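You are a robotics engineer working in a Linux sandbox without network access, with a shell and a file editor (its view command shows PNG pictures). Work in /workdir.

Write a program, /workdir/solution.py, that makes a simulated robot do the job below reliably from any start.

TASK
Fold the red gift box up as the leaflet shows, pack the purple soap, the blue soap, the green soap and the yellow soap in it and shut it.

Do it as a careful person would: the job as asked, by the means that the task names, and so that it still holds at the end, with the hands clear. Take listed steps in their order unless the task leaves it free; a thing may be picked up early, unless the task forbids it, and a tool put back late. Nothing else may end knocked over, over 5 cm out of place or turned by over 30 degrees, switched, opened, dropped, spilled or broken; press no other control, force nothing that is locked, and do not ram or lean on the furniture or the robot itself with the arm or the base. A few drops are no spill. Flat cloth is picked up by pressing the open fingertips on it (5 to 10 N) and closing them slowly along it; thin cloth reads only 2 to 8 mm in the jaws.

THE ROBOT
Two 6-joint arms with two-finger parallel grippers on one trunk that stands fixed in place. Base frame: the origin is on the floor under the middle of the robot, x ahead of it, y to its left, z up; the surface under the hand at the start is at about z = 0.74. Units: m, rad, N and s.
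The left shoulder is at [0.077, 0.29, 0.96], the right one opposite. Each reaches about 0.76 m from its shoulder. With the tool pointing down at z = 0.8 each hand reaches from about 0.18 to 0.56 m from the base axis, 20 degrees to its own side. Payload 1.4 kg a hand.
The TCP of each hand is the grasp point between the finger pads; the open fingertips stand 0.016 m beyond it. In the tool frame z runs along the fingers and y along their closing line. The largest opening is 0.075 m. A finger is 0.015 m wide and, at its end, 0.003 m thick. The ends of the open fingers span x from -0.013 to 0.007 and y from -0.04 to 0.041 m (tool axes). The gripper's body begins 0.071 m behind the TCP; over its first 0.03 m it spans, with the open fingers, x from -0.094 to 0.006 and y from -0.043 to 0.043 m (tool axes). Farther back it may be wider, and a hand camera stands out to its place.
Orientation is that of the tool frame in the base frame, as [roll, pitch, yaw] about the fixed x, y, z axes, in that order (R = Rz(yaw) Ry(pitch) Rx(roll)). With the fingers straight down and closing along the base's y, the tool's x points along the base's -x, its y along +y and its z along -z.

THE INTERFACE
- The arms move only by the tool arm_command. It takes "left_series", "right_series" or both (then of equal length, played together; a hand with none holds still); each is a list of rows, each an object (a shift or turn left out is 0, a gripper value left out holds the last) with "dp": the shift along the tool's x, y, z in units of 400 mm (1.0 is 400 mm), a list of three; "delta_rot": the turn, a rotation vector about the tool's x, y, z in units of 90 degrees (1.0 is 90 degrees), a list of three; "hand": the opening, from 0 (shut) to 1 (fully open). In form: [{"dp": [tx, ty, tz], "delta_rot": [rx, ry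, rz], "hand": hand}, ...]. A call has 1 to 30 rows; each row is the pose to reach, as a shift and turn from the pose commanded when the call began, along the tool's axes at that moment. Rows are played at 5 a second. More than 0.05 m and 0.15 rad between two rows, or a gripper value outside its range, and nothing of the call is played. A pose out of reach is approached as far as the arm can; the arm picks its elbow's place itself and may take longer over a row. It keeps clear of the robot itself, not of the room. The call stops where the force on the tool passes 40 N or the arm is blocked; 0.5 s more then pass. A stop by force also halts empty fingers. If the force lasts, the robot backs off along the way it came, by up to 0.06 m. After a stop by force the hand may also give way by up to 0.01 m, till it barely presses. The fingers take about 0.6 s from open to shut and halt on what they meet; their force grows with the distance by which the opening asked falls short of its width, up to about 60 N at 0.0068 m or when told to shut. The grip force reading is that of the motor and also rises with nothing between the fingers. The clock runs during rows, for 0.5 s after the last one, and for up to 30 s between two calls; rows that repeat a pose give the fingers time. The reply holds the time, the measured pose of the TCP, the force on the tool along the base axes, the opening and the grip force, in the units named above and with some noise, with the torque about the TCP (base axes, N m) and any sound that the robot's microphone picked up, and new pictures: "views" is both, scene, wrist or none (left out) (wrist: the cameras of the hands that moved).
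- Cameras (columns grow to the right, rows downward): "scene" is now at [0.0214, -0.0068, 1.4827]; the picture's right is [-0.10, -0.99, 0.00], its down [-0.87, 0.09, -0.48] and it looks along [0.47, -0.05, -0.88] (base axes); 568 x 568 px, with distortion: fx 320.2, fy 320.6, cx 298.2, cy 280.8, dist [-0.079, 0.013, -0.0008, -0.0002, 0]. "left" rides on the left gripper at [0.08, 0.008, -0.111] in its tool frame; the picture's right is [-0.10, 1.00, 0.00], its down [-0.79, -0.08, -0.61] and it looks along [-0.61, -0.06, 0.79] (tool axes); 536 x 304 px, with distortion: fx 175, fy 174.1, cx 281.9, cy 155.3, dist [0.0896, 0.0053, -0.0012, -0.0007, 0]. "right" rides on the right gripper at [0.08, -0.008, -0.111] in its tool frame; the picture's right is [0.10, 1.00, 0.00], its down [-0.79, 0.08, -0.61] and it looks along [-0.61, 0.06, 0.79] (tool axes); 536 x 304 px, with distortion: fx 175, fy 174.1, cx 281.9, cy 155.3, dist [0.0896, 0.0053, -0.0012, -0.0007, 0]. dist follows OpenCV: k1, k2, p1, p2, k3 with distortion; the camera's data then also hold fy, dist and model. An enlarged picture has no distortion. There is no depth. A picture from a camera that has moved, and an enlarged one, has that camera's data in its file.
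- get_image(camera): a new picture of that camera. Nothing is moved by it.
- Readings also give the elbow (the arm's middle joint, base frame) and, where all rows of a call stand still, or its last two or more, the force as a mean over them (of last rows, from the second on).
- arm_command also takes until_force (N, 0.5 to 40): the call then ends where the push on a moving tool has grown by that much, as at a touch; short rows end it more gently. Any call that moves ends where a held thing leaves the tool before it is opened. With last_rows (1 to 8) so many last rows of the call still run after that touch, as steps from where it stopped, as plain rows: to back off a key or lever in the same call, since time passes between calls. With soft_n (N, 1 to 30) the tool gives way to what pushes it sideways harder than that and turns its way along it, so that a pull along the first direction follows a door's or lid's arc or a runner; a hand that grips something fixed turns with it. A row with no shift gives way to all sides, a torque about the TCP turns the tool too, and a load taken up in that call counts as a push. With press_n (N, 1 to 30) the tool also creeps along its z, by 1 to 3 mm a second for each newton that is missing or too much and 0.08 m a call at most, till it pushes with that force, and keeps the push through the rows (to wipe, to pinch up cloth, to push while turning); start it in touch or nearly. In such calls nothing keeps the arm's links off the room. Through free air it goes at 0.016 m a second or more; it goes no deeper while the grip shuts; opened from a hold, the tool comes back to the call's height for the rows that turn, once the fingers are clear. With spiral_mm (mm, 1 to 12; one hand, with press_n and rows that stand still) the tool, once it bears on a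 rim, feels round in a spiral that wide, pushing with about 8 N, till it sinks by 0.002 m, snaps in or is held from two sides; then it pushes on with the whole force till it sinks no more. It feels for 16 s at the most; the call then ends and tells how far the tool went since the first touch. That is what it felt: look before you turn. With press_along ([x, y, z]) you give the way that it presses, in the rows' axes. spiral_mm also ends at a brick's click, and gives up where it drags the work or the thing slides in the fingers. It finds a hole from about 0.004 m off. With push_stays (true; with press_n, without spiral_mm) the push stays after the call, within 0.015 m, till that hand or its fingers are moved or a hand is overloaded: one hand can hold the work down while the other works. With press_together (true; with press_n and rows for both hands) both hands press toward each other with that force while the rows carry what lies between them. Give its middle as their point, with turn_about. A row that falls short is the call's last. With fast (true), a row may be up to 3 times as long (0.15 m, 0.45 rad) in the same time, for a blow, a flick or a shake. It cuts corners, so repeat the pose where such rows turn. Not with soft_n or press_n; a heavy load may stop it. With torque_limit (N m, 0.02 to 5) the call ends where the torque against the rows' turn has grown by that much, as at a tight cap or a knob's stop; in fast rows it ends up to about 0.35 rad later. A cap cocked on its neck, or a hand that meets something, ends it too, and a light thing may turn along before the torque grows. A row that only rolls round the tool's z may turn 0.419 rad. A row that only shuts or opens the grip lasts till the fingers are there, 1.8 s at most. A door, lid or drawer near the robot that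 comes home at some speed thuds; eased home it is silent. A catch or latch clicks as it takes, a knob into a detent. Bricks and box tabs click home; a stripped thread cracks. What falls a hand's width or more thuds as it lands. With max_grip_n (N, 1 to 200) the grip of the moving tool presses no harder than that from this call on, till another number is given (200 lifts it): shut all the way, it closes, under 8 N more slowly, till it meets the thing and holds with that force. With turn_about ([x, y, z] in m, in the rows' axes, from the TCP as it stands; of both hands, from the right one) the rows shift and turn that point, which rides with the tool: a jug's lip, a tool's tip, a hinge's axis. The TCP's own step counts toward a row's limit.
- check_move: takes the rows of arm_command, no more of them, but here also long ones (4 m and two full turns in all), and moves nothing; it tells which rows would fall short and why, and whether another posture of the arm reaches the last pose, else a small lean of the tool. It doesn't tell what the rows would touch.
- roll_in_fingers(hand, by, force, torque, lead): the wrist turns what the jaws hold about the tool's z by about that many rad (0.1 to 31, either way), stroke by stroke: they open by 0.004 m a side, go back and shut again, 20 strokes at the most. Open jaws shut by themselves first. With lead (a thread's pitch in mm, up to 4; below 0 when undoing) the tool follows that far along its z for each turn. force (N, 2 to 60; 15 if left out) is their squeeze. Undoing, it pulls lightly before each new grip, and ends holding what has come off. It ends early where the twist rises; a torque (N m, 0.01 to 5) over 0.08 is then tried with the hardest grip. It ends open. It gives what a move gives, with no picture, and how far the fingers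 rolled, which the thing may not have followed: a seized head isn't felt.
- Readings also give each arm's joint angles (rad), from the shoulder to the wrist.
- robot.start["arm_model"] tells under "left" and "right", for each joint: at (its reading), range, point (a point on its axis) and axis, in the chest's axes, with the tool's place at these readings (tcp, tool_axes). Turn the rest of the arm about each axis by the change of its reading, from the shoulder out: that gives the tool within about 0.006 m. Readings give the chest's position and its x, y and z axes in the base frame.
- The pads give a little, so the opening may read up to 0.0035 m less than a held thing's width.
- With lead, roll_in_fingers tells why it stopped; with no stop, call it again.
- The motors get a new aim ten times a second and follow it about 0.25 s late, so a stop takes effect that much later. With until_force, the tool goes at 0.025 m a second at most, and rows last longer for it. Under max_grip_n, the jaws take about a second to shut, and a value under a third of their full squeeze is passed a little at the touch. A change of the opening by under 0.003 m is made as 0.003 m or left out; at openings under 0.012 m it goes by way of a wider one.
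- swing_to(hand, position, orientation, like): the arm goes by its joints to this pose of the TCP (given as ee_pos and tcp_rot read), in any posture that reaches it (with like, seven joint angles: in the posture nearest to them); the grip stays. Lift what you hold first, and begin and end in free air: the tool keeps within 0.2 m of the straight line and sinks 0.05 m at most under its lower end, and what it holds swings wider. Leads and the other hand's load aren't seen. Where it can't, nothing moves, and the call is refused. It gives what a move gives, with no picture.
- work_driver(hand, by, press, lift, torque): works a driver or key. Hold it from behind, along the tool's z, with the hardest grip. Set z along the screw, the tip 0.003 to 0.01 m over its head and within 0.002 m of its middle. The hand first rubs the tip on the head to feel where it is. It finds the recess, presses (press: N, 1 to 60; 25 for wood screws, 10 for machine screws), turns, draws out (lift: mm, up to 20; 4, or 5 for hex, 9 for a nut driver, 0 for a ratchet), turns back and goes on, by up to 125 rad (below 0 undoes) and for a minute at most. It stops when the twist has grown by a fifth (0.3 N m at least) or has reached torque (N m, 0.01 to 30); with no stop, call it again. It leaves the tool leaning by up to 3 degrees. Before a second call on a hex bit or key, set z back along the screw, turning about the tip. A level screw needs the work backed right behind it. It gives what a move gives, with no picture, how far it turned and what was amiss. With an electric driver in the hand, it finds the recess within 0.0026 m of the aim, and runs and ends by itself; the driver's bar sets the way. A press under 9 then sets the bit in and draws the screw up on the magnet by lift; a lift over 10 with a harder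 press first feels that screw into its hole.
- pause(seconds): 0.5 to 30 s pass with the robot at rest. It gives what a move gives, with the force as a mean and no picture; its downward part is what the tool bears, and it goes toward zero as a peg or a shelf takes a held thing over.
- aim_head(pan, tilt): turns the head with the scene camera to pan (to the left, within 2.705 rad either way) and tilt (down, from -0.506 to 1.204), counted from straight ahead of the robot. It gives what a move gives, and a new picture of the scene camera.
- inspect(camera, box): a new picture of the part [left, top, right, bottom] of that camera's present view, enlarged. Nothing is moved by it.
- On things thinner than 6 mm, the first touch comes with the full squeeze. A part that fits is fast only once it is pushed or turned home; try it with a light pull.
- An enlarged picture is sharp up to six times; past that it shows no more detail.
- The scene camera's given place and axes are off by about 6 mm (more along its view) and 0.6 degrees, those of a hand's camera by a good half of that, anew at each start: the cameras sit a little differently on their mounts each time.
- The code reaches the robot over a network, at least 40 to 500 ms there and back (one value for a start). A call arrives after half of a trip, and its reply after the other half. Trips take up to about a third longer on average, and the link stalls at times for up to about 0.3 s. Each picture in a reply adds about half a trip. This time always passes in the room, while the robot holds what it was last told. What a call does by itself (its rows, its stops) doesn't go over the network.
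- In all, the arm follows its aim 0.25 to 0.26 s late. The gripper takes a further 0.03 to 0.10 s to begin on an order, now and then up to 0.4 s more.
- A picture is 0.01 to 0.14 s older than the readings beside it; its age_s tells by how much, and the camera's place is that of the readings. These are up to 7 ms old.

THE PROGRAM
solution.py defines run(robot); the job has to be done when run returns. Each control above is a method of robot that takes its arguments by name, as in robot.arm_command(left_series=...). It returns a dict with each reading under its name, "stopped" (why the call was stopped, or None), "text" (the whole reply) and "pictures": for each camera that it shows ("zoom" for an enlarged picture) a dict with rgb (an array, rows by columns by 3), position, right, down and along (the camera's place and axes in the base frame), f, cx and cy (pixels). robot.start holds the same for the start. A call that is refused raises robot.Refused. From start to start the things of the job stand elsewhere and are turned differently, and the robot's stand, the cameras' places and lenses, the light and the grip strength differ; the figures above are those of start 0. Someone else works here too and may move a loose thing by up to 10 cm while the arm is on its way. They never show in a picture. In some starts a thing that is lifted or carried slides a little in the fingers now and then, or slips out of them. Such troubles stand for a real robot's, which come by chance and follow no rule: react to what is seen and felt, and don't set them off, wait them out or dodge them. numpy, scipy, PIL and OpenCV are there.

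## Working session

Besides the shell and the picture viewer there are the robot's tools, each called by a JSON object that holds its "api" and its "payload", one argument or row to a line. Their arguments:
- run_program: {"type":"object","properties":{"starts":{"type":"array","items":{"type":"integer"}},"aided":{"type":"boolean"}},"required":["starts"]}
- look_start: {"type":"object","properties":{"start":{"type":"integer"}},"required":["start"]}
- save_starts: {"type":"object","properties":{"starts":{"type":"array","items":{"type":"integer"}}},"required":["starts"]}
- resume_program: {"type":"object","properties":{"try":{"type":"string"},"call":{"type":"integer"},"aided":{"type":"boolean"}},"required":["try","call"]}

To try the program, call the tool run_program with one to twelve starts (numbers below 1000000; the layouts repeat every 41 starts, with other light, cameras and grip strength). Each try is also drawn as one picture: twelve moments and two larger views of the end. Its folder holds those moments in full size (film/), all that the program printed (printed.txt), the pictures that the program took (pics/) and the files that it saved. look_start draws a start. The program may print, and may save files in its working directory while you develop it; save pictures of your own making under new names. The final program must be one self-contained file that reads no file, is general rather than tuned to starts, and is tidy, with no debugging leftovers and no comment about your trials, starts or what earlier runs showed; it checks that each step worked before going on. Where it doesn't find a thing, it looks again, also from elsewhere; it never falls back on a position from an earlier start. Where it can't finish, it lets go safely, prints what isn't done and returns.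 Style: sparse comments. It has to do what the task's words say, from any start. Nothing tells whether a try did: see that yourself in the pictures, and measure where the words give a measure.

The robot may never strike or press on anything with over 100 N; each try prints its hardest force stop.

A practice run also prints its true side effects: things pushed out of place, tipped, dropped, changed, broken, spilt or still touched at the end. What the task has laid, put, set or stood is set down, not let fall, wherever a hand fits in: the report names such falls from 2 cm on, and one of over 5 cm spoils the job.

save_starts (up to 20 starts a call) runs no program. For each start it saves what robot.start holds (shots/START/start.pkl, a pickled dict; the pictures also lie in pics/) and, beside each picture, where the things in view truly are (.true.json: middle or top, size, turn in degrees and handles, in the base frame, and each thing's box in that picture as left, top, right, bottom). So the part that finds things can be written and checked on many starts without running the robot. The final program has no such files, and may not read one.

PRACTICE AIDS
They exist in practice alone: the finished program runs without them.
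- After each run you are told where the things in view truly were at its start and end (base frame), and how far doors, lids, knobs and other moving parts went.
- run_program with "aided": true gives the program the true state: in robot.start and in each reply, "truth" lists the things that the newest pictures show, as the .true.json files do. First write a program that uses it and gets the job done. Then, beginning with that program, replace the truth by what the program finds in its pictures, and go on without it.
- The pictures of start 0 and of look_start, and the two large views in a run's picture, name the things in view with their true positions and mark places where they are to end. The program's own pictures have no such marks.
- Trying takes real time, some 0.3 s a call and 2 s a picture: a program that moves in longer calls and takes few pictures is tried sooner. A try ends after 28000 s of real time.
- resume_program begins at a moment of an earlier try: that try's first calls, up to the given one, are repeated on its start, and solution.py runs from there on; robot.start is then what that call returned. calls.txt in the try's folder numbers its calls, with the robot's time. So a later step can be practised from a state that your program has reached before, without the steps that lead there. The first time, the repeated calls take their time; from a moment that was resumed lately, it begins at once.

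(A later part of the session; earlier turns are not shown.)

```bash
cd /workdir; cat src/a_math.py src/b_arm.py
```

```text
import copy
import itertools
import re
from functools import cached_property

import cv2
import numpy as np
from scipy.optimize import approx_fprime, least_squares
from scipy.spatial import cKDTree
from scipy.spatial.transform import Rotation

MM, DEG = 0.001, np.pi / 180
EX, EY, UP = np.eye(3)
TABLE = 0.74


class Failed(Exception):
    pass


class Stopped(Exception):
    pass


def unit(v):
    v = np.asarray(v, float)
    return v / np.linalg.norm(v, axis=-1, keepdims=True)


def dot(a, b):
    return (a * b).sum(-1)


def turn(w):
    w = np.asarray(w, float)
    return Rotation.from_rotvec(w.reshape(-1, 3)).as_matrix().reshape(w.shape + (3,))


def rotvec(R):
    return Rotation.from_matrix(R[..., :3, :3]).as_rotvec()


def pose(p=(0, 0, 0), R=np.eye(3)):
    p, R = np.asarray(p, float), np.asarray(R, float)
    T = np.zeros(np.broadcast_shapes(p.shape[:-1], R.shape[:-2]) + (4, 4))
    T[..., :3, :3], T[..., :3, 3], T[..., 3, 3] = R, p, 1
    return T


def inv(T):
    R = np.swapaxes(T[..., :3, :3], -1, -2)
    return pose(-(R @ T[..., :3, 3:])[..., 0], R)


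def apply(T, P):
    return np.asarray(P, float) @ T[:3, :3].T + T[:3, 3]


def shifted(T, d):
    return pose(T[..., :3, 3] + d, T[..., :3, :3])


def backed(T, d):
    return shifted(T, -d * T[..., :3, 2])


def frame(z, x):
    z = unit(z)
    x = unit(x - z * dot(np.asarray(x, float), z)[..., None])
    return np.stack([x, np.cross(z, x), z + 0 * x], -1)


def gap(A, B):
    """Shift and turn (world axes) that lead from A to B."""
    return np.r_[B[:3, 3] - A[:3, 3], rotvec(B[:3, :3] @ A[:3, :3].T)]


def nudged(T, d):
    return pose(T[:3, 3] + d[:3], turn(d[3:]) @ T[:3, :3])


def between(A, B, step=0.04, swing=0.13):
    d = gap(A, B)
    n = max(1, int(np.ceil(max(np.linalg.norm(d[:3]) / step, np.linalg.norm(d[3:]) / swing))))
    return [nudged(A, d * i / n) for i in range(1, n + 1)]


def wrap(a, period=2 * np.pi):
    return (a + period / 2) % period - period / 2


def every(*choices):
    return np.array(list(itertools.product(*choices)), float).T


# A hand's pose is that of the point between its fingertips.
SIDE = {"left": 1.0, "right": -1.0}
OTHER = {"left": "right", "right": "left"}
TIP = pose([-0.003, 0, 0.016])
WRIST = np.array([-0.0408, 0, -0.1824])
LOW = np.array([-2.583, -1.536, 0.035, -1.536, 0.035, -2.059])
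HIGH = np.array([3.019, 2.059, 3.054, 1.536, 3.107, 2.059])
UPPER, FORE, NECK, KINK, JAWS = 0.264, 0.2522, 0.074, 0.2402, 0.075
UNSEEN_GIVE = np.array([0.3, 0.3, 0.3, 0.14, 0.12, 0.1])
STIFFNESS = np.array([280, 320, 260, 13.5, 13, 10]) / (1 + UNSEEN_GIVE)

# Spheres (x, y, z, radius) that fill a finger and the rest of the hand.
FINGER = MM * np.array([
    [5, 1.5, -2, 2], [-5, 1.5, -2, 2], [5, 3, -15, 3], [-6, 3, -15, 3], [-18, 3, -15, 3], [3, 6, -30, 6],
    [-14, 5, -30, 5], [-31, 5, -30, 5], [0, 11, -48, 9], [-25, 10, -48, 9], [-48, 8, -48, 8],
    [-2, 16, -66, 11], [-30, 16, -66, 11], [-58, 14, -66, 11], [-80, 12, -75, 11]])
PALM = MM * np.array([[x, y, -100, 18] for x in (-6, -41, -76) for y in (-28, 0, 28)]
                     + [[-41, 0, -135, 36], [83, 0, -127, 17], [55, 0, -135, 8], [28, 0, -140, 8]])
LINK_RADII = MM * np.array([40, 36, 30, 36, 46, 38, 38, 40, 42, 48, 44, 44, 44, 60])
N_FINGERS = 2 * len(FINGER)
N_HAND = N_FINGERS + len(PALM)
RADII = np.r_[FINGER[:, 3], FINGER[:, 3], PALM[:, 3], LINK_RADII]
ENDS = np.flatnonzero(np.tile(FINGER[:, 2] > -0.02, 2))


def links(hand, q):
    """The hand's pose and the places of shoulder, elbow, fourth joint and wrist."""
    s = SIDE[hand]
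    q = np.asarray(q, float)
    a, b, c, d, e, f = (q[..., i, None] for i in range(6))
    out = np.cos(a) * EX - s * np.sin(a) * EY
    across = np.cross(UP, out)

    def bent(angle):
        return out * np.sin(angle) + UP * np.cos(angle)

    shoulder = [0.06, 0.3 * s, 0.96] + 0.02 * out
    elbow = shoulder + UPPER * bent(b)
    fourth = elbow + FORE * bent(b + c - KINK)
    u = bent(b + c + d)
    wrist = fourth + NECK * u
    z = u * np.sin(e) - s * across * np.cos(e)
    x = np.cross(across, u)
    x = x * np.cos(f) - s * np.cross(z, x) * np.sin(f)
    R = np.stack([x, np.cross(z, x), z], -1)
    return pose(wrist - R @ WRIST, R), shoulder, elbow, fourth, wrist


def joints(hand, T):
    s = SIDE[hand]
    R = T[..., :3, :3]
    d = T[..., :3, 3] + R @ WRIST - [0.06, 0.3 * s, 0.96]
    out = unit(d * [1, 1, 0])
    across, x, z = np.cross(UP, out), R[..., 0], R[..., 2]
    pitch = np.arctan2(dot(z, out), z[..., 2]) % (2 * np.pi)
    u = out * np.sin(pitch)[..., None] + UP * np.cos(pitch)[..., None]
    x0 = np.cross(across, u)
    e = d - NECK * u - 0.02 * out
    reach = np.linalg.norm(e, axis=-1)
    bend = np.arccos(np.clip((reach ** 2 - UPPER ** 2 - FORE ** 2) / (2 * UPPER * FORE), -1, 1))
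    second = np.arctan2(dot(e, out), e[..., 2]) - np.arctan2(FORE * np.sin(bend), UPPER + FORE * np.cos(bend))
    return np.stack([-s * np.arctan2(out[..., 1], out[..., 0]), second, bend + KINK, pitch - second - bend - KINK,
                     np.pi / 2 + s * np.arcsin(np.clip(dot(z, across), -1, 1)),
                     -s * np.arctan2(dot(np.cross(x0, x), z), dot(x0, x))], -1)


def leeway(q):
    """How far a posture is from the joints' limits and from full stretch, in about millimetres."""
    room = np.minimum(q - LOW - [0, 0, 0, 0, 0.2, 0], HIGH - q - [0, 0, 0, 0, 0.2, 0]).min(-1)
    reach = np.sqrt(UPPER ** 2 + FORE ** 2 + 2 * UPPER * FORE * np.cos(np.maximum(q[..., 2] - KINK, 0)))
    return np.minimum(room * 80, (UPPER + FORE - 0.0035 - reach) * 480)


def give(hand, q, load):
    """How far the soft joints yield when the fingertips exert this force and torque."""
    T, shoulder, elbow, fourth, wrist = links(hand, q)
    s = SIDE[hand]
    foot = np.array([0.06, 0.3 * s, 0.96])
    across = np.cross(UP, unit(shoulder - foot))
    axes = -s * UP, across, across, across, s * np.cross(unit(wrist - fourth), across), -s * T[..., :3, 2]
    return np.stack([dot(axis, np.cross(T[..., :3, 3] - point, load[..., :3]) + load[..., 3:])
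                     for axis, point in zip(axes, (foot, shoulder, elbow, fourth, wrist, wrist))], -1) / STIFFNESS


def hand_spheres(T, opening):
    sideways = np.r_[np.ones(len(FINGER)), -np.ones(len(FINGER)), np.zeros(len(PALM))][:, None] * EY
    P = np.r_[FINGER[:, :3], FINGER[:, :3] * [1, -1, 1], PALM[:, :3]]
    P = P + sideways * np.asarray(opening)[..., None, None] / 2
    return P @ np.swapaxes(T[..., :3, :3], -1, -2) + T[..., None, :3, 3]


def spheres(hand, q, opening):
    T, shoulder, elbow, fourth, wrist = links(hand, q)
    motor = unit(np.cross(wrist - fourth, np.cross(UP, shoulder - [0.06, 0.3 * SIDE[hand], 0])))
    arm = [wrist + 0.078 * motor, wrist + 0.04 * motor, wrist, (wrist + fourth) / 2]
    arm += [fourth + (elbow - fourth) * t for t in (0, 0.2, 0.4, 0.6, 0.8)]
    arm += [elbow + (shoulder - elbow) * t for t in (0, 0.25, 0.5, 0.75, 1)]
    return np.concatenate([hand_spheres(T, opening), np.stack(arm, -2)], -2)


class Arm:
    """Where an arm truly is for its readings; learnt from what its camera sees."""
    SPREAD = np.r_[0.02, 0.02, 0.02, 0.05, 0.04, 0.04, [0.003] * 3, [0.007] * 3, 0.008, 0.008, 0.003]

    def __init__(self, hand, start):
        self.hand = hand
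        self.errors = np.zeros(len(self.SPREAD))
        self.mount = inv(self.read(start)) @ camera_pose(start["pictures"][hand])
        self.views = []

    def read(self, reply):
        R = Rotation.from_euler("xyz", reply[self.hand + "_tcp_rot"]).as_matrix()
        return pose(reply[self.hand + "_ee_pos"], R) @ TIP

    def slack(self, q, errors):
        pitch = q[..., 1:4].sum(-1, keepdims=True)
        return errors[:6] + np.sin(pitch) * [0, 0, 0.003, 0.012, 0, 0]

    def true(self, T, errors=None):
        errors = self.errors if errors is None else errors
        q = joints(self.hand, T)
        off = T[..., :3, 3] - links(self.hand, q)[0][..., :3, 3]
        return shifted(links(self.hand, q + self.slack(q, errors))[0], errors[12:15] + off)

    def solve(self, T):
        return joints(self.hand, shifted(T, -self.errors[12:15]))

    def asked(self, q):
        return q - self.slack(q, self.errors)

    def order(self, T):
        return links(self.hand, self.asked(self.solve(T)))[0]

    def at(self, q):
        return shifted(links(self.hand, q)[0], self.errors[12:15])

    def camera(self, T, errors=None):
        errors = self.errors if errors is None else errors
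        return self.true(T, errors) @ nudged(self.mount, errors[6:12])

    def learn(self, reading, seen):
        self.views.append((reading, seen))
        readings, seen = (np.array(v) for v in zip(*self.views))
        tip = inv(self.mount)

        def misfit(errors):
            A, B = self.camera(readings, errors) @ tip, seen @ tip
            turned = rotvec(A[:, :3, :3] @ np.swapaxes(B[:, :3, :3], 1, 2))
            return np.r_[(A - B)[:, :3, 3].ravel() / 0.0013, turned.ravel() / 0.005, errors / self.SPREAD]

        self.errors = least_squares(misfit, self.errors, loss="soft_l1", f_scale=2, x_scale=self.SPREAD).x
```

```bash
cd /workdir; cat src/h_strokes.py | head -300
```

```text
# Strokes are laid out for a box at HOME, each for many ways of holding the hand at once.
LEVEL, EVERY_WAY = EX + EY, EX + EY + UP


class Path:
    def __init__(self, liking, line=0):
        self.liking, self.line = liking, line + 0 * liking
        self.poses, self.loads, self.openings, self.boxes = [], [], [], []
        self.marks, self.steered, self.grips = {}, {}, {}

    def add(self, T, opening, box, force=(0, 0, 0), at=None, mark=None, times=1, steer=None, grip=None):
        """A pose, with the force that the hand is to exert there at the given point.
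        Along the axes given by steer, the force is then adjusted till the hand is there."""
        tip = T[:, :3, 3]
        force = force + 0 * tip
        if grip:
            self.grips[len(self.poses)] = grip
        self.poses += [T] * times
        self.loads += [np.c_[force, np.cross((tip if at is None else at) - tip, force)]] * times
        self.openings += [opening] * times
        self.boxes += [box] * times
        if mark:
            self.marks[len(self.poses)] = mark
        if steer is not None:
            self.steered[len(self.poses)] = steer

    def row_of(self, wanted):
        return next((row for row, mark in self.marks.items() if mark == wanted), None)

    def attitudes(self):
        return self.poses[:, len(self.boxes) // 2, :3, :3]

    def stack(self):
        self.poses, self.loads = np.stack(self.poses, 1), np.stack(self.loads, 1)
        self.openings = np.array(self.openings)
        return self

    def finish(self, moving, most, rng, allowed=True):
        """Drops the ways in which the hand would run into the table or the box."""
        self.stack()
        self.spare = np.where(allowed, 99.0, -1.0) + 0 * self.liking
        for i in spaced(len(self.boxes), 12):
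            left = self.spare > 0
            P = hand_spheres(self.poses[left, i], self.openings[i])
            spare = off_things(P, [TOP] + self.boxes[i].blocks(moving), True) / MM
            self.spare[left] = np.minimum(self.spare[left], spare * 3)
        keep = rng.permutation(np.flatnonzero(self.spare > 0))[:most]
        for name in ("poses", "loads", "spare", "liking", "line"):
            setattr(self, name, getattr(self, name)[keep])
        self.keys = key_steps(self.poses[:20], self.loads[:20]) if len(keep) else []
        return self


def spaced(n, most):
    return np.unique(np.linspace(0, n - 1, most).round().astype(int))


def key_steps(poses, loads):
    """The few steps that differ most from each other."""
    look = np.concatenate([poses[..., :3, 3], poses[..., :3, 2] * 0.2, poses[..., :3, 0] * 0.1, loads[..., :3] * 0.003], -1)
    unlike = np.linalg.norm(look[:, :, None] - look[:, None], axis=-1).mean(0)
    keys = list(np.unravel_index(np.argmax(unlike), unlike.shape))
    while len(keys) < 6 and unlike[keys].min(0).max() > 0.025:
        keys.append(np.argmax(unlike[keys].min(0)))
    return keys


class Job:
    """What one hand does to some panels while the other holds the box, and how they should stand after it."""

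    def __init__(self, work, helper, moving, after):
        self.work, self.helper, self.moving, self.after = work, helper, moving, after
        latch = work.row_of("latch")
        self.keys = np.unique([*work.keys, *helper.keys, *((latch, latch + 1) if latch else ())]).astype(int)
        self.corners = np.concatenate([work.boxes[i].corners() for i in spaced(len(work.boxes), 8)])


def leaning(rng, count, most):
    way, yaw = rng.uniform(0, 2 * np.pi, (2, count))
    lean = most * DEG * np.sqrt(rng.uniform(0, 1, count))
    return frame(np.c_[np.sin(lean) * np.cos(way), np.sin(lean) * np.sin(way), -np.cos(lean)],
                 np.c_[np.cos(yaw), np.sin(yaw), 0 * yaw])


def lean_of(R):
    return np.arccos(np.clip(-R[..., 2, 2], -1, 1)) / DEG


def astride(out, lean, tilt, flip):
    """A hand whose jaws close across a crease: its axes, the way to its outer finger, the way down its pads
    and the offset from the lowest corner of the fingertips to their middle."""
    lean = (lean + 0 * tilt)[:, None] * DEG
    down, across = -(UP * np.cos(lean) + out * np.sin(lean)), out * np.cos(lean) - UP * np.sin(lean)
    R = frame(down, flip[:, None] * np.cross(UP, out)) @ turn(tilt[:, None] * DEG * EY)
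    return R, across, down, -down * 0.007 * np.abs(np.sin(tilt * DEG))[:, None]


def finger_edges():
    up = np.arange(0, 67, 3.0)
    thick = np.interp(up, [0, 15, 30, 48, 66], [3, 6, 12, 20, 27])
    straight, slanted = 7 + up / 33, -7 - np.interp(up, [0, 15, 30, 66], [0, 14, 29, 62])
    return MM * np.concatenate([np.c_[x, y * thick, -up] for x, y in ((straight, 0), (straight, 1), (slanted, 0), (slanted, 0.8))])


ONE_FINGER = finger_edges()
SHUT_FINGERS = np.r_[ONE_FINGER, ONE_FINGER * [1, -1, 1]]


def against(box, name, T, points):
    """Brings the hand along the panel's normal until it touches the outer face. Returns poses and contacts."""
    F, (middle, half) = box.frames[name], EXTENT[name]
    local = inv(F) @ T
    P = points @ np.swapaxes(local[:, :3, :3], 1, 2) + local[:, None, :3, 3]
    height = np.where((np.abs(P[..., :2] - middle[:2, 3]) < half[:2]).all(-1), P[..., 2], P[..., 2] - 0.03)
    contact = P[np.arange(len(P)), np.argmax(height, 1)]
    depth = contact[:, 2:] + HALF_CARD
    return shifted(T, -depth * F[:3, 2]), apply(F, contact - depth * UP)


def resting(points, R):
    """Poses in which the lowest corner of the shut fingertips just touches these points."""
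    return pose(points + UP * (np.abs(R[:, 2, :2]) @ [0.007, 0.003])[:, None], R)


def pin(work, low, high, press, rng, across=EX, steepest=55):
    """Shut fingertips that hold the card on the table against the other hand's push.
    At a latch, they go to the top of the front wall in between."""
    latch, count = work.row_of("latch"), len(work.boxes)
    R = leaning(rng, 8000 if latch else 1600, 55 if latch else steepest)
    spot = np.c_[rng.uniform(low, high, (len(R), 2)) * MM, np.full(len(R), TABLE + 2 * HALF_CARD)]
    T = resting(spot, R)
    path = Path(-lean_of(R) / 20, spot @ across)
    felt = work.row_of("table") or min(work.steered)
    end = -np.sign(R[:, :1, 2]) * rng.uniform(0.05, 0.082, (len(R), 1))
    for i, (box, push) in enumerate(zip(work.boxes, work.loads[..., :3].sum(0) / max(1, len(work.loads)) * LEVEL)):
        if latch and i in (latch, latch + 1):
            height, force = (51.5, 22) if i == latch else (74, 0)
            path.add(resting(box.point(0, -84, height) + end * EX, R), 0, box, -force * UP)
            continue
        first, last = (0, count) if not latch else (0, latch) if i < latch else (latch + 2, count)
        early = min(i - first, 1.7 * (last - 1 - i))
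        height, force = np.interp(early, [0, 1, 2, 3], [0.04, 0.012, 0.003, 0]), np.interp(early, [2, 3, 5], [0, 5, press])
        force = min(force, np.interp(i, [felt - 1, felt + 2], [6, press]))
        path.add(shifted(T, height * UP), 0, box, -force * UP - push * max(0, 1 - 6 / (np.linalg.norm(push) + 1e-6)),
                 mark="press" if i == felt + 2 else None)
    if not latch:
        return path.finish((), 450, rng)
    crosswise, slope = np.abs(R[:, 1, 0]), -R[:, 2, 0] * np.sign(R[:, 1, 0])
    path.liking += 6 * (crosswise - 1) - 8 * np.abs(slope)
    return path.finish((), 900, rng, (crosswise > 0.45) & (-0.2 < slope) & (slope < 0.4))


TILTS = (-40, -30, -20, -10, 0, 10, 20, 30, 40)


def seat(path, T, opening, box, out, at, squeeze, feels):
    """Brings the outer fingertip down beside a panel, feels for the table, and slides it against the edge."""
    outside = shifted(T, 0.007 * out)
    path.add(shifted(outside, 0.04 * UP + 0.008 * out), opening, box, times=1 if path.poses else 3)
    path.add(shifted(outside, 0.012 * UP + 0.002 * out), opening, box)
    path.add(shifted(outside, 0.005 * UP), opening, box, steer=EVERY_WAY)
    for force in feels:
        path.add(outside, opening, box, -force * UP, at, "table", 2)
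    for down, inward in ((5, 0.5), (4, 1), (3, 1.1)):
        path.add(T, opening, box, -down * UP * bool(feels) - inward * squeeze * out, at)


def prise(path, box, names, edge_on_panel, out, tilt, flip):
    """A flat panel is too stiff for friction alone. So the inner fingertip bears on the card beside it,
    the jaws squeeze its edge, and the hand rolls it up."""
    edge = apply(box.but(dict.fromkeys(names, 0)).frames[names[-1]], edge_on_panel)
    shares, goal, heel = ([1], 27, 0.018) if len(names) == 1 else ([0, 0.57, 0.43], 57, 0.023)
    span = edge_on_panel[0, 0] + heel
    heel = edge - span * out + 2 * HALF_CARD * UP

    def held(outer, lean, opening):
        R, across, _, rise = astride(out, lean, tilt, flip)
        return pose(outer - across * opening / 2 + rise, R)

    def row(T, opening, X, on_heel, on_edge, **more):
        down = on_heel + on_edge
        path.add(T, opening, X, -down * UP - 9 * out, heel + (edge - heel) * on_edge / down, **more)

    seat(path, held(edge, 7, span), span, box, out, edge, 8, (4, 13))
    row(held(edge, 4.8, span), span, box, 3, 4)
    row(held(edge, 2.6, span), span, box, 7, 4, mark="press")
    row(held(edge, 2.6, span), span, box, 17, 3, mark="press")
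    row(held(edge, 2.6, span), span - 0.012, box, 17, 3, mark="press", times=10, grip=18)
    for angle in (0.5, 3, *range(7, goal + 1, 5)):
        X = box.but(zip(names, angle * np.array(shares)))
        outer = apply(X.frames[names[-1]], edge_on_panel)
        line = (outer - heel)[0]
        T = held(outer, -np.arctan2(line[2], line @ out) / DEG, np.linalg.norm(line))
        row(T, span - 0.012 - 0.008 * (angle > 32), X, 19, -min(6, angle / 2.5) * shares[-1] ** 0.5,
            mark="press" if angle in (12, 32) else None)
    T = held(edge + UP * 0.02 + 0.004 * out, -8, span + 0.006)
    path.add(T, span + 0.007, X, times=2, grip=200)
    path.add(shifted(T, 0.015 * UP + 0.004 * out), span + 0.007, box)


def lever(box, names, length, angles, moment, leans, alongs, rng, finish):
    """The outer pad, pressed against a panel's free edge, lifts it by friction and folds it over."""
    name, out = names[-1], np.cross(box.frames[names[0]][:3, 1], UP)
    flip, which, tilt, along = every((1, -1), range(len(leans)), TILTS, alongs)
    first, last = np.array(leans, float)[which.astype(int)].T
    edge_on_panel = MM * np.c_[length + 0 * along, along, -1.5 + 0 * along]
    line = apply(box.frames[name], edge_on_panel) @ np.cross(UP, out)
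    path = Path(-np.abs(first - 12) / 6 - np.abs(tilt) / 14 - np.abs(along - np.mean(alongs)) / 40, line)
    if apply(box.frames[name], edge_on_panel[0])[2] < TABLE + 0.007:
        prise(path, box, names, edge_on_panel, out, tilt, flip)
    start, top = sum(angles[0]), max(sum(angles[-1]), 100)
    squeeze, steps = np.interp(start, [0, 7, 40], [9, 7, 2]), []
    for state in angles:
        X, angle = box.but(zip(names, state)), sum(state)
        F = X.frames[name]
        R, across, down, rise = astride(out, first + (last - first) * max(0, angle - 60) / (top - 60), tilt, flip)
        opening = np.interp(angle, [30, 80], [0.05, 0.03])
        edge = apply(F, edge_on_panel)
        if not steps:
            below = min(0.014, edge[0, 2] - TABLE)
        depth = np.interp(angle - start, [25, 60], [below, 0.012]) if start > 3 else below
        on_edge = (across @ F[:3, 0] > 0)[:, None]
        tip = edge + depth * np.where(on_edge, down, -F[:3, 0])
        at = np.where(on_edge, edge, tip)
        push = moment(angle) / ((at - F[:3, 3]) @ F[:3, :1]) * min(1, (angle - start) / (14 + 0.5 * start))
        force = push * F[:3, 2] - np.interp(angle - start, [20, 60], [squeeze, 1 if start > 3 else 6]) * F[:3, 0]
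        steps.append((pose(tip - across * opening / 2 + rise, R), opening, X, force, at))
    T, opening, X, _, at = steps[0]
    seat(path, T, opening, X, out, at, squeeze, (4, 13) if start < 3 else (5,) if below < 0.014 else ())
    for down in (2, 0.6):
        path.add(T, opening, X, -down * UP - 1.1 * squeeze * out, at)
    check = start < 30
    for state, step in zip(angles[1:], steps[1:]):
        if check and sum(state) >= start + 21:
            path.add(*step, "held", steer=UP)
            check = False
        elif sum(state) > start + 30 and start > 3:
            path.add(*step, "deepest" if state is angles[-1] else None, steer=EVERY_WAY)
        else:
            path.add(*step)
    for T, opening, X, _, _ in steps[::-1][:finish]:
        path.add(T, opening, X)
    path.add(shifted(T, 0.025 * UP + 0.008 * out), opening, X)
    path.add(shifted(T, 0.045 * UP + 0.012 * out), opening, X, times=3)
    return path.finish(names, 250, rng)


def rising(start, goal):
    start = start if start >= 9 else 7
    early = [start + a for a in (0, 2, 5, 9, 15, 21, 28, 35) if start + a < goal and (start < 30 or a % 15 == 0)]
    return [(a,) for a in early + [a for a in (55, 70, 85, 100, 114, 127, 138, 148, 162) if early[-1] + 5 < a < goal - 5] + [goal]]


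LEANS = (15, 0), (8, 0), (8, -10)


def fold_side(box, name, rng):
    def moment(angle):
        return np.interp(angle, [25, 60, 130, 138, 146, 155], [0.26, 0.13, 0.2, 0.36, 0.55, 0.62])

    work = lever(box, [name], 48.2, rising(box.angles[name], 157), moment, LEANS, (-35, 0, 35), rng, 7)
    after = {name: 86, "front ear" + name[-1]: -32, "back ear" + name[-1]: -32}
    return Job(work, pin(work, (-40, -55), (40, 55), 17, rng, box.frames[name][:3, 1]), [name], after)


def fold_wing(box, name, rng):
    def moment(angle):
        return np.interp(angle, [25, 60, 160, 172], [0.22, 0.12, 0.2, 0.35])

    alongs = np.sign(FLAT[name][1, 1]) * np.array([-8, 14, 36])
    work = lever(box, [name], 40, rising(box.angles[name], 172), moment, LEANS, alongs, rng, 7)
    return Job(work, pin(work, (-45, 190), (45, 275), 17, rng, box.frames[name][:3, 1], 46), [name], {name: 96})


def fold_flap(box, name, rng):
    def moment(angle):
        return np.interp(angle, [25, 60], [0.22, 0.12])

    work = lever(box, [name], 38.8, rising(box.angles[name], 122), moment, LEANS, (-30, 0, 30), rng, 4)
    return Job(work, pin(work, (-50, 145), (50, 240), 17, rng, -EX), [name], {name: 68})


def raise_front(box, name, rng):
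    names = ["front", "rim", "inner"]
    now = np.array([box.angles[n] for n in names])
    way = np.array([(0, 0, 0), (1, 1, 1), (2, 2, 2), (4, 4, 4), (8, 8, 7), (12, 13, 10), (18, 20, 12), (27, 26, 12),
                    (42, 30, 11), (57, 32, 10), (72, 32, 10), (84, 32, 10)])
    way = list(way + np.linspace(1, 0, len(way))[:, None] * (now if now @ [2, 1, 1] > 9 else [0, 7, 4]))
    work = lever(box, names, 44.6, way, lambda angle: 0.12, ((15, 0), (8, 0), (8, -15)), (-18, 0, 18), rng, 4)
    return Job(work, pin(work, (-42, -10), (42, 70), 17, rng), names, {"front": 40, "rim": 6, "inner": 13})


LATCHED = {"front": 89.4, "rim": 85, "inner": 95, "front ear+": 90, "front ear-": 90, "side+": 89, "side-": 89}
# Three angles, how far from its crease the inner wall is touched, the opening and the push.
ROLL = [(0, 0, 0, 34, 60, 0), (64, 0, 0, 34, 60, 1), (86, 4, 30, 34, 60, 2), (88, 6, 56, 33, 60, 3),
        (88, 8, 78, 33, 60, 3.5), (88, 10, 94, 33, 58, 4), (88, 11, 108, 34, 55, 4), (88, 12, 120, 35, 48, 4),
        (89, 15, 128, 36, 42, 4), (90, 22, 130, 37, 35, 4), (90, 32, 130, 37, 28, 4)]


def curled(box):
```

```bash
cd /workdir; cat src/h_strokes.py | tail -n +301
```

```text
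    return box.angles["rim"] + box.angles["inner"] > 80


def roll_front(box, name, rng):
    """The inner finger rolls the wall's top over the ears; then both fingers take the double wall."""
    names = ["front", "rim", "inner"]
    flip, lean, tilt, along = every((1, -1), (-8, 0, 10), TILTS, (-46, -23, 0, 23, 46))
    path = Path(-np.abs(lean) / 8 - np.interp(np.abs(tilt), [0, 20, 30, 40], [0, 1.2, 5, 9]))
    now = np.minimum([box.angles[n] for n in names], [82, 46, 70])
    way = ROLL
    if curled(box):
        # Rolled before, the wall is stood up by the outer finger.
        way = [(*row[:4], opening, row[5]) for row, opening in zip(way[6:], (37, 33, 30, 27, 23))]
        for share in np.linspace(0, 1, 5):
            X = box.but({"front": now[0] + (85 - now[0]) * share})
            R, across, down, rise = astride(-EY, 0.8 * (88 - X.angles["front"]), tilt, flip)
            at = apply(X.frames["front"], MM * np.c_[48 + 0 * along, along, -1.5 + 0 * along])
            T = pose(at + 0.009 * down - across * 0.02 + rise, R)
            if not share:
                path.add(shifted(T, 0.04 * UP - 0.02 * EY), 0.05, X, times=3)
                path.add(shifted(T, 0.012 * UP - 0.006 * EY), 0.05, X, times=2, steer=EVERY_WAY)
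            path.add(T, 0.04, X, 2.5 * share * X.frames["front"][:3, 2], at)
    for *state, reach, opening, push in way:
        state = np.maximum(state, now)
        X, opening = box.but(zip(names, state)), opening * MM
        F = X.frames["inner"]
        R, across, _, rise = astride(-EY, lean * np.interp(sum(state[1:]), [90, 140], [1, 0]), tilt, flip)
        T = pose(apply(F, MM * np.c_[reach + 0 * along, along, 0 * along]) + across * opening / 2 + rise, R)
        inward = np.c_[np.ones(len(R)), -np.sign(dot(R[..., 1], across)), np.ones(len(R))]
        T, at = against(X, "inner", T, (ONE_FINGER + EY * opening / 2) * inward[:, None])
        if not path.poses:
            path.add(shifted(T, 0.04 * UP - 0.02 * EY), opening, X, times=3)
            path.add(shifted(T, -0.008 * EY - 0.016 * F[:3, 2]), opening, X, times=2, steer=EVERY_WAY)
        firm = sum(state) > 180
        pull = np.interp(sum(state), [110, 140, 190, 215], [0, 1, 1, 0])
        path.add(T, opening, X, push * F[:3, 2] + pull * F[:3, 0], at, "held" if 180 < sum(state) < 200 else None,
                 1 + firm, EY + UP if firm else None)
    X = box.but(zip(names, (90, 90, 90)))
    for opening, height in ((20, 15), (15.5, 15), (12.1, 15)):
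        T = pose(X.point(0, opening / 2 - 88, height) + along[:, None] * MM * F[:3, 1] + rise, R)
        path.add(T, opening * MM, X, times=2)
    path.add(T, opening * MM, X, -3 * UP, mark="latch", times=5)
    path.add(T, opening * MM, X, -3 * UP, times=7)
    path.add(T, 0.034, X, times=3)
    for height in (0.02, 0.045, 0.065, 0.065, 0.065):
        path.add(shifted(T, height * UP), 0.034, X)
    work = path.finish(names + ["front ear+", "front ear-"], 250, rng)
    helper = pin(work, (-65, 10), (65, 70), 17, rng, 0 * EX)
    return Job(work, helper, names, LATCHED)


def sweep(box, name, middle, swing):
    """The steps of shut fingers round an ear, and for which ways of holding them only their tips will touch it.
    Until the sides are locked, the touch has to be low down."""
    front = name.startswith("front")
    goal, height = (145, -0.01) if front else (176, 0.004)
    start, steps, sure = box.angles[name], [], True
    for share in np.linspace(0, 1, 15):
        angle = start + (goal - start) * share
        X = box.but({name: angle})
        F, R = X.frames[name], turn(swing * (share - 0.5)) @ middle
        axes = F[:3, :3] * [1, np.sign(F[2, 1]), 1]
        along, up, ahead = np.moveaxis(SHUT_FINGERS @ np.swapaxes(R, 1, 2) @ axes, -1, 0)
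        tips = (SHUT_FINGERS[:, 2] > -0.022) & (up < 0.012)
        lead = np.where(tips, ahead, -1).max(1, keepdims=True)
        weight = tips * np.exp((ahead - lead) / 0.003)
        radius = 0.039 - (weight * along).sum(1, keepdims=True) / weight.sum(1, keepdims=True)
        overhang = (-0.05 if front and angle < 50 else 0.55) * np.maximum(up - 0.007, 0)
        sure &= ~(~tips & (along + radius < 0.066) & (up + height < 0.029) & (ahead > lead + overhang)).any(1)
        T = pose(F[:3, 3] + np.c_[radius, height + 0 * lead, -HALF_CARD - lead] @ axes.T, R)
        push = np.interp(angle, [130, 175], [1.8, 3.4]) * min(1, (angle - start) / 20)
        steps.append((T, 0, X, push * F[:3, 2], F[:3, 3] + axes @ [0.039, height, -HALF_CARD]))
    return steps, sure


def fold_ear(box, name, rng):
    front, ways = name.startswith("front"), []
    for batch in range(14 if front else 3):
        middle = leaning(rng, 2500, 50)
        swing = rng.normal(0, [0.2, 0.2, 0.7], (len(middle), 3)) * (rng.uniform(size=(len(middle), 1)) < 0.7)
        sure = sweep(box, name, middle, swing)[1]
        ways.append((middle[sure], swing[sure]))
    middle, swing = map(np.concatenate, zip(*ways))
    steps = sweep(box, name, middle, swing)[0]
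    path = Path(-np.linalg.norm(swing, axis=1) - lean_of(middle) / 25)
    outside = shifted(steps[0][0], -0.009 * box.frames[name][:3, 2])
    for up in (0.05, 0.03, 0.012, 0.004, 0):
        path.add(shifted(outside, up * UP), 0, box, steer=None if up else EVERY_WAY)
    for i, step in enumerate(steps):
        path.add(*step, "deepest" if step is steps[-1] else None, steer=LEVEL if i > 6 and i % 2 == 0 else None)
    for (T, _, X, _, _), up in zip(steps[-2::-1], (0, 0, 0, 0.005, 0.02, 0.05)):
        path.add(shifted(T, up * UP), 0, X, times=3 if up == 0.05 else 1)
    work = path.finish([name], 250, rng)
    return Job(work, pin(work, (-65, -60), (65, 60), 12, rng, 0 * EX), [name], {name: 77 if front else 96})


def raise_lid(box, name, rng):
    """The outer pad lifts the lid by its flap and swings it up."""
    flip, first, tilt, along = every((1, -1), (32, 24), TILTS, (-30, 0, 30))
    path = Path((first - 32) / 4 - np.abs(tilt) / 14 - np.abs(along) / 30, -along * MM)
    back, lid = box.angles["back"], box.angles["lid"]
    start, steps = back + lid, []
    for gain in [g for g in (0, 4, 10, 18, 27, 36, 46, 57, 68, 79, 90) if g == 0 or start + g <= 94]:
        X = box.but({"back": back + 0.1 * gain, "lid": lid + 0.9 * gain})
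        F, angle = X.frames["lid"], start + gain
        R, across, down, rise = astride(EY, first + np.interp(angle, [60, 110], [0, -6]), tilt, flip)
        edge = apply(F, MM * np.c_[164.5 + 0 * along, along, -1.5 + 0 * along])
        depth = max(np.interp(angle, [30, 68], [-0.006, 0.025]), min(0.02, 0.2 * np.sin(start * DEG) - 0.006))
        on_edge = (across @ F[:3, 0] > 0)[:, None]
        tip = edge + depth * np.where(on_edge, down, -F[:3, 0])
        force = 1.2 * min(1, gain / 14) * F[:3, 2] - np.interp(angle, [30, 60], [5, 0]) * F[:3, 0]
        steps.append((pose(tip - across * 0.036 + rise, R), 0.072, X, force, np.where(on_edge, edge, tip)))
        if gain == 0:
            slide = down
    T, opening, X, force, at = steps[0]
    for up in (0.055, 0.03, 0.012, 0.004, 0):
        path.add(shifted(T, 0.01 * EY - up * slide), opening, X, steer=None if up else EVERY_WAY)
    for share in (0.2, 0.6, 1):
        path.add(T, opening, X, share * force, at)
    for step in steps[1:]:
        path.add(*step)
    for T, opening, X, _, _ in [s for s in steps[::-1] if s[2].angles["back"] + s[2].angles["lid"] > 33]:
        path.add(T, opening, X)
    path.add(shifted(T, 0.025 * EY + 0.02 * UP), opening, X)
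    path.add(shifted(T, 0.035 * EY + 0.06 * UP), opening, X, times=2)
    work = path.finish(["lid", "flap"], 250, rng)
    return Job(work, pin(work, (-50, -55), (50, 40), 14, rng, -EX), ["lid", "flap"], {"lid": 31, "back": 2})


def behind_lid(box, at, lean, tilt, along, flip):
    """Shut fingers whose tips touch the lid's outer face so far up it, and where they touch."""
    F, R = box.frames["lid"], astride(EY, lean, tilt, flip)[0]
    touch = apply(F, MM * np.c_[at + 0 * along, along, -1.5 + 0 * along])
    ends = SHUT_FINGERS[SHUT_FINGERS[:, 2] == 0] @ np.swapaxes(R, 1, 2)
    return pose(touch - (ends @ F[:3, 2]).max(1)[:, None] * F[:3, 2], R), touch


def get_under_lid(path, box, peak, *hand):
    """The fingertips lift the lid to a peak angle, so that its edge doesn't catch on the hand behind them."""
    back, start = box.angles["back"], box.angles["back"] + box.angles["lid"]
    T = behind_lid(box, 148, *hand)[0]
    path.add(shifted(T, 0.04 * EY), 0, box, times=3)
    for angle in np.linspace(start, max(peak, start), 7):
        X = box.but({"lid": angle - back})
        at = np.interp(angle, [55, 75, 104], [148, 122, 80])
        T, touch = behind_lid(X, at, *hand)
        path.add(T, 0, X, min(1, (angle - start) / 40) * 170 / at * X.frames["lid"][:3, 2], touch)


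def wedge(box, lean, tilt, along, flip):
    """Shut fingers whose tips have got under the back wall's top edge, and where they touch it."""
    R, across, _, rise = astride(EY, lean, tilt, flip)
    edge = apply(box.frames["back"], MM * np.c_[48 + 0 * along, along, -1.5 + 0 * along])
    depth = min(0.008, edge[0, 2] - TABLE - 0.0055)
    return pose(edge - depth * (EY + UP) + across * 0.003 + rise, R), edge


def raise_back(box, name, rng):
    """Shut fingers wedge under the raised lid and push the back wall up by its top edge."""
    flip, lean, tilt, along = every((1, -1), (56, 50), TILTS, (-40, -20, 0, 20, 40))
    path = Path((lean - 56) / 3 - np.abs(tilt) / 14 - np.abs(along) / 30, -along * MM)
    start, steps = box.angles["back"], []
    for gain in [g for g in (0, 3, 6, 10, 15, 22, 30, 39, 48, 56, 62) if g == 0 or start + g <= 66]:
        back = start + gain
        X = box.but({"back": back, "lid": max(74 - back, box.angles["lid"], 42)})
        T, at = wedge(X, lean, tilt, along, flip)
        push = np.interp(gain, [0, 10], [0.3, 1]) * np.interp(back, [25, 40, 60], [8, 5, 4])
        slope = np.interp(back, [5, 10, 16, 35, 60], [-15, 12, 38, 36, 15]) * DEG
        steps.append((T, 0, X, push * (UP * np.sin(slope) - EY * np.cos(slope)), at))
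    T, _, X, _, _ = steps[0]
    if start < 25:
        T = resting(T[:, :3, 3] * LEVEL + TABLE * UP, T[:, :3, :3])
    get_under_lid(path, box, 104, lean, tilt, along, flip)
    path.steered[len(path.poses)] = LEVEL
    path.add(shifted(T, 0.012 * EY + 0.05 * UP), 0, X)
    path.add(shifted(T, 0.025 * EY + 0.02 * UP), 0, X)
    path.add(shifted(T, 0.025 * EY + 0.004 * UP), 0, X, steer=EVERY_WAY)
    if start < 25:
        path.add(shifted(T, 0.02 * EY), 0, X, -4 * UP, mark="table", times=2)
    path.add(shifted(T, 0.018 * EY), 0, X)
    path.add(shifted(T, 0.008 * EY), 0, X)
    for step in steps:
        path.add(*step, "deepest" if step is steps[-1] else None, steer=EVERY_WAY if step is steps[-1] else None)
    for T, _, X, _, _ in [s for s in steps[::-1] if s[2].angles["back"] > 25] or steps:
        path.add(T, 0, X)
    for out, up in ((0.02, 0), (0.045, 0.01), (0.07, 0.03), (0.07, 0.03)):
        path.add(shifted(T, out * EY + up * UP), 0, X)
    work = path.finish(["lid", "back", "flap"], 250, rng)
    return Job(work, pin(work, (-55, -25), (55, 35), 17, rng, -EX), ["back", "lid"], {"back": 25, "lid": 42})


def shut_lid(box, name, rng):
    """One hand stands the back wall up by its top edge and slides on up the lid, bearing it down.
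    The other backs the front wall and then pushes the flap in behind it."""
    names = ["back", "lid", "flap"]
    flip, first, last, tilt, along = every((1, -1), (56, 48), (12, 26, 40), TILTS, (-20, 0, 20))
    work = Path((first - 56) / 4 - np.abs(last - 26) / 14 - np.abs(tilt) / 14 - np.abs(along) / 15)
    back, lid = min(box.angles["back"], 60), min(box.angles["lid"], 50)

    def bear(back, lid, at, push, pull=0.0, away=0, flap=box.angles["flap"], **more):
        """The fingertips so far up the lid, pushing against it and pulling along it."""
        X = box.but({"back": back, "lid": lid, "flap": flap})
        T, touch = behind_lid(X, at, first + (last - first) * np.clip((at - 15) / 75, 0, 1), tilt, along, flip)
        work.add(shifted(T, away * np.ones(3)), 0, X, X.frames["lid"][:3, :3] @ [pull, 0, push], touch, **more)

    if back + lid < 55:
        get_under_lid(work, box, 70, first, tilt, along, flip)
        for out, up in ((0.02, 0.07), (0.03, 0.04), (0.035, 0.022)):
            bear(back, lid, 3, 0, away=out * EY + up * UP)
    else:
        bear(back, lid, 3, 0, away=0.08 * EY + 0.012 * UP)
    bear(back, lid, 3, 0, away=0.04 * EY + 0.008 * UP)
    bear(back, lid, 3, 0, away=0.012 * EY, steer=EVERY_WAY)
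    for share, at in ((0, 3), (0.2, 3), (0.4, 3), (0.6, 3), (0.78, 4), (0.92, 6), (1, 9)):
        bear(back + (90 - back) * share, lid + 4 * share, at, 1 + 3.2 * share ** 0.5, share)
    # A crease that has been bent before gives sooner.
    soft = np.clip((lid - 15) / 28, 0, 1)
    for at, early, late in ((15, 0.4, 0.08), (22, 0.55, 0.13), (30, 0.7, 0.2), (40, 0.82, 0.28), (52, 0.92, 0.4),
                            (66, 0.97, 0.6), (82, 1, 0.8), (100, 1, 1)):
        push = min(4.5, (150 - 50 * soft) / at + 0.5)
        bear(90, lid + (69 - lid) * (late + (early - late) * soft), at, push, 0.6 * push)
    bear(90, 69, 100, 1.3, 1, mark="deepest", steer=EVERY_WAY)
    backing = len(work.poses)
    for push, flap in ((1.3, 60), (1.3, 60), (1.3, 60), (1.3, 60), (1.3, 60), (1.8, 80), (2.6, 100), (3, 110), (3, 110)):
        bear(90, 69, 100, push, push / 2, flap=flap)
    for lid, push in ((73, 5), (77, 6), (81, 6), (84, 6), (84, 5), (84, 4), (84, 4), (88, 5), (91, 7), (91, 9), (91, 9)):
        bear(90, lid, 100, push, 0.3 * push, flap=186 - lid)
    for away in (0, 0.01 * UP, 0.02 * EY + 0.05 * UP):
        bear(90, 90, 100, 0, away=away, flap=90)

    horn = leaning(rng, 8000, 48)
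    P = SHUT_FINGERS @ np.swapaxes(horn, 1, 2)
    P -= P[..., 2].min(1)[:, None, None] * UP
    lead = [np.where(np.abs(P[..., 2] - z) < 0.004, P[..., 1], -1).max(1) for z in (0.003, 0.02, 0.038)]
    horn = horn[np.all([(-0.25 < slope) & (slope < 0) for slope in np.diff(lead, axis=0) / 0.0175], 0)]
    stop = turn([25 * DEG, 0, 0]) @ horn
    helper = Path(-np.abs(np.arcsin(horn[:, 0, 2])) * 4)

    def guide(R, y, z, push=0.0, above=0):
        P = SHUT_FINGERS[SHUT_FINGERS[:, 2] == 0] @ np.swapaxes(R, 1, 2)
        tip = box.point(0, y, z) - np.c_[np.zeros(len(R)), P[..., 1].max(1), P[..., 2].min(1)]
        helper.add(pose(tip, R), 0, work.boxes[len(helper.poses)], push * EY, tip + above * MM * UP)

    for y, z in ((-115, 50), (-100, 34), (-90, 32)):
        guide(stop, y, z)
    while len(helper.poses) < backing:
        guide(stop, -88.5, 32, max(0, -0.7 * work.loads[len(helper.poses)][0, 1] - 0.5))
    guide(stop, -105, 36)
    guide(stop, -120, 58)
    for y, push in ((-122, 0), (-108, 0), (-95, 0), (-84, 1.5), (-72, 3.5), (-64, 5), (-64, 5)):
        guide(horn, y, 57, push, 15)
    for y, push in ((-67, 5), (-70, 5), (-73, 5), (-75, 3), (-85, 0), (-105, 0)):
        guide(horn, y, 57, push, 5)
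    while len(helper.poses) < len(work.poses):
        guide(horn, -120, 70)
    return Job(work.finish(names, 250, rng), helper.finish(["flap", "lid"], 350, rng), names,
               {"back": 87.5, "lid": 94, "flap": 86})


STAGES = [(fold_side, ("side+", "side-")), (fold_ear, ("front ear+", "front ear-")), (raise_front, ("front",)),
          (roll_front, ("inner",)), (fold_ear, ("back ear+", "back ear-")), (fold_wing, ("wing+", "wing-")),
          (fold_flap, ("flap",)), (raise_lid, ("lid",)), (raise_back, ("back",)), (shut_lid, ("shut",))]
```

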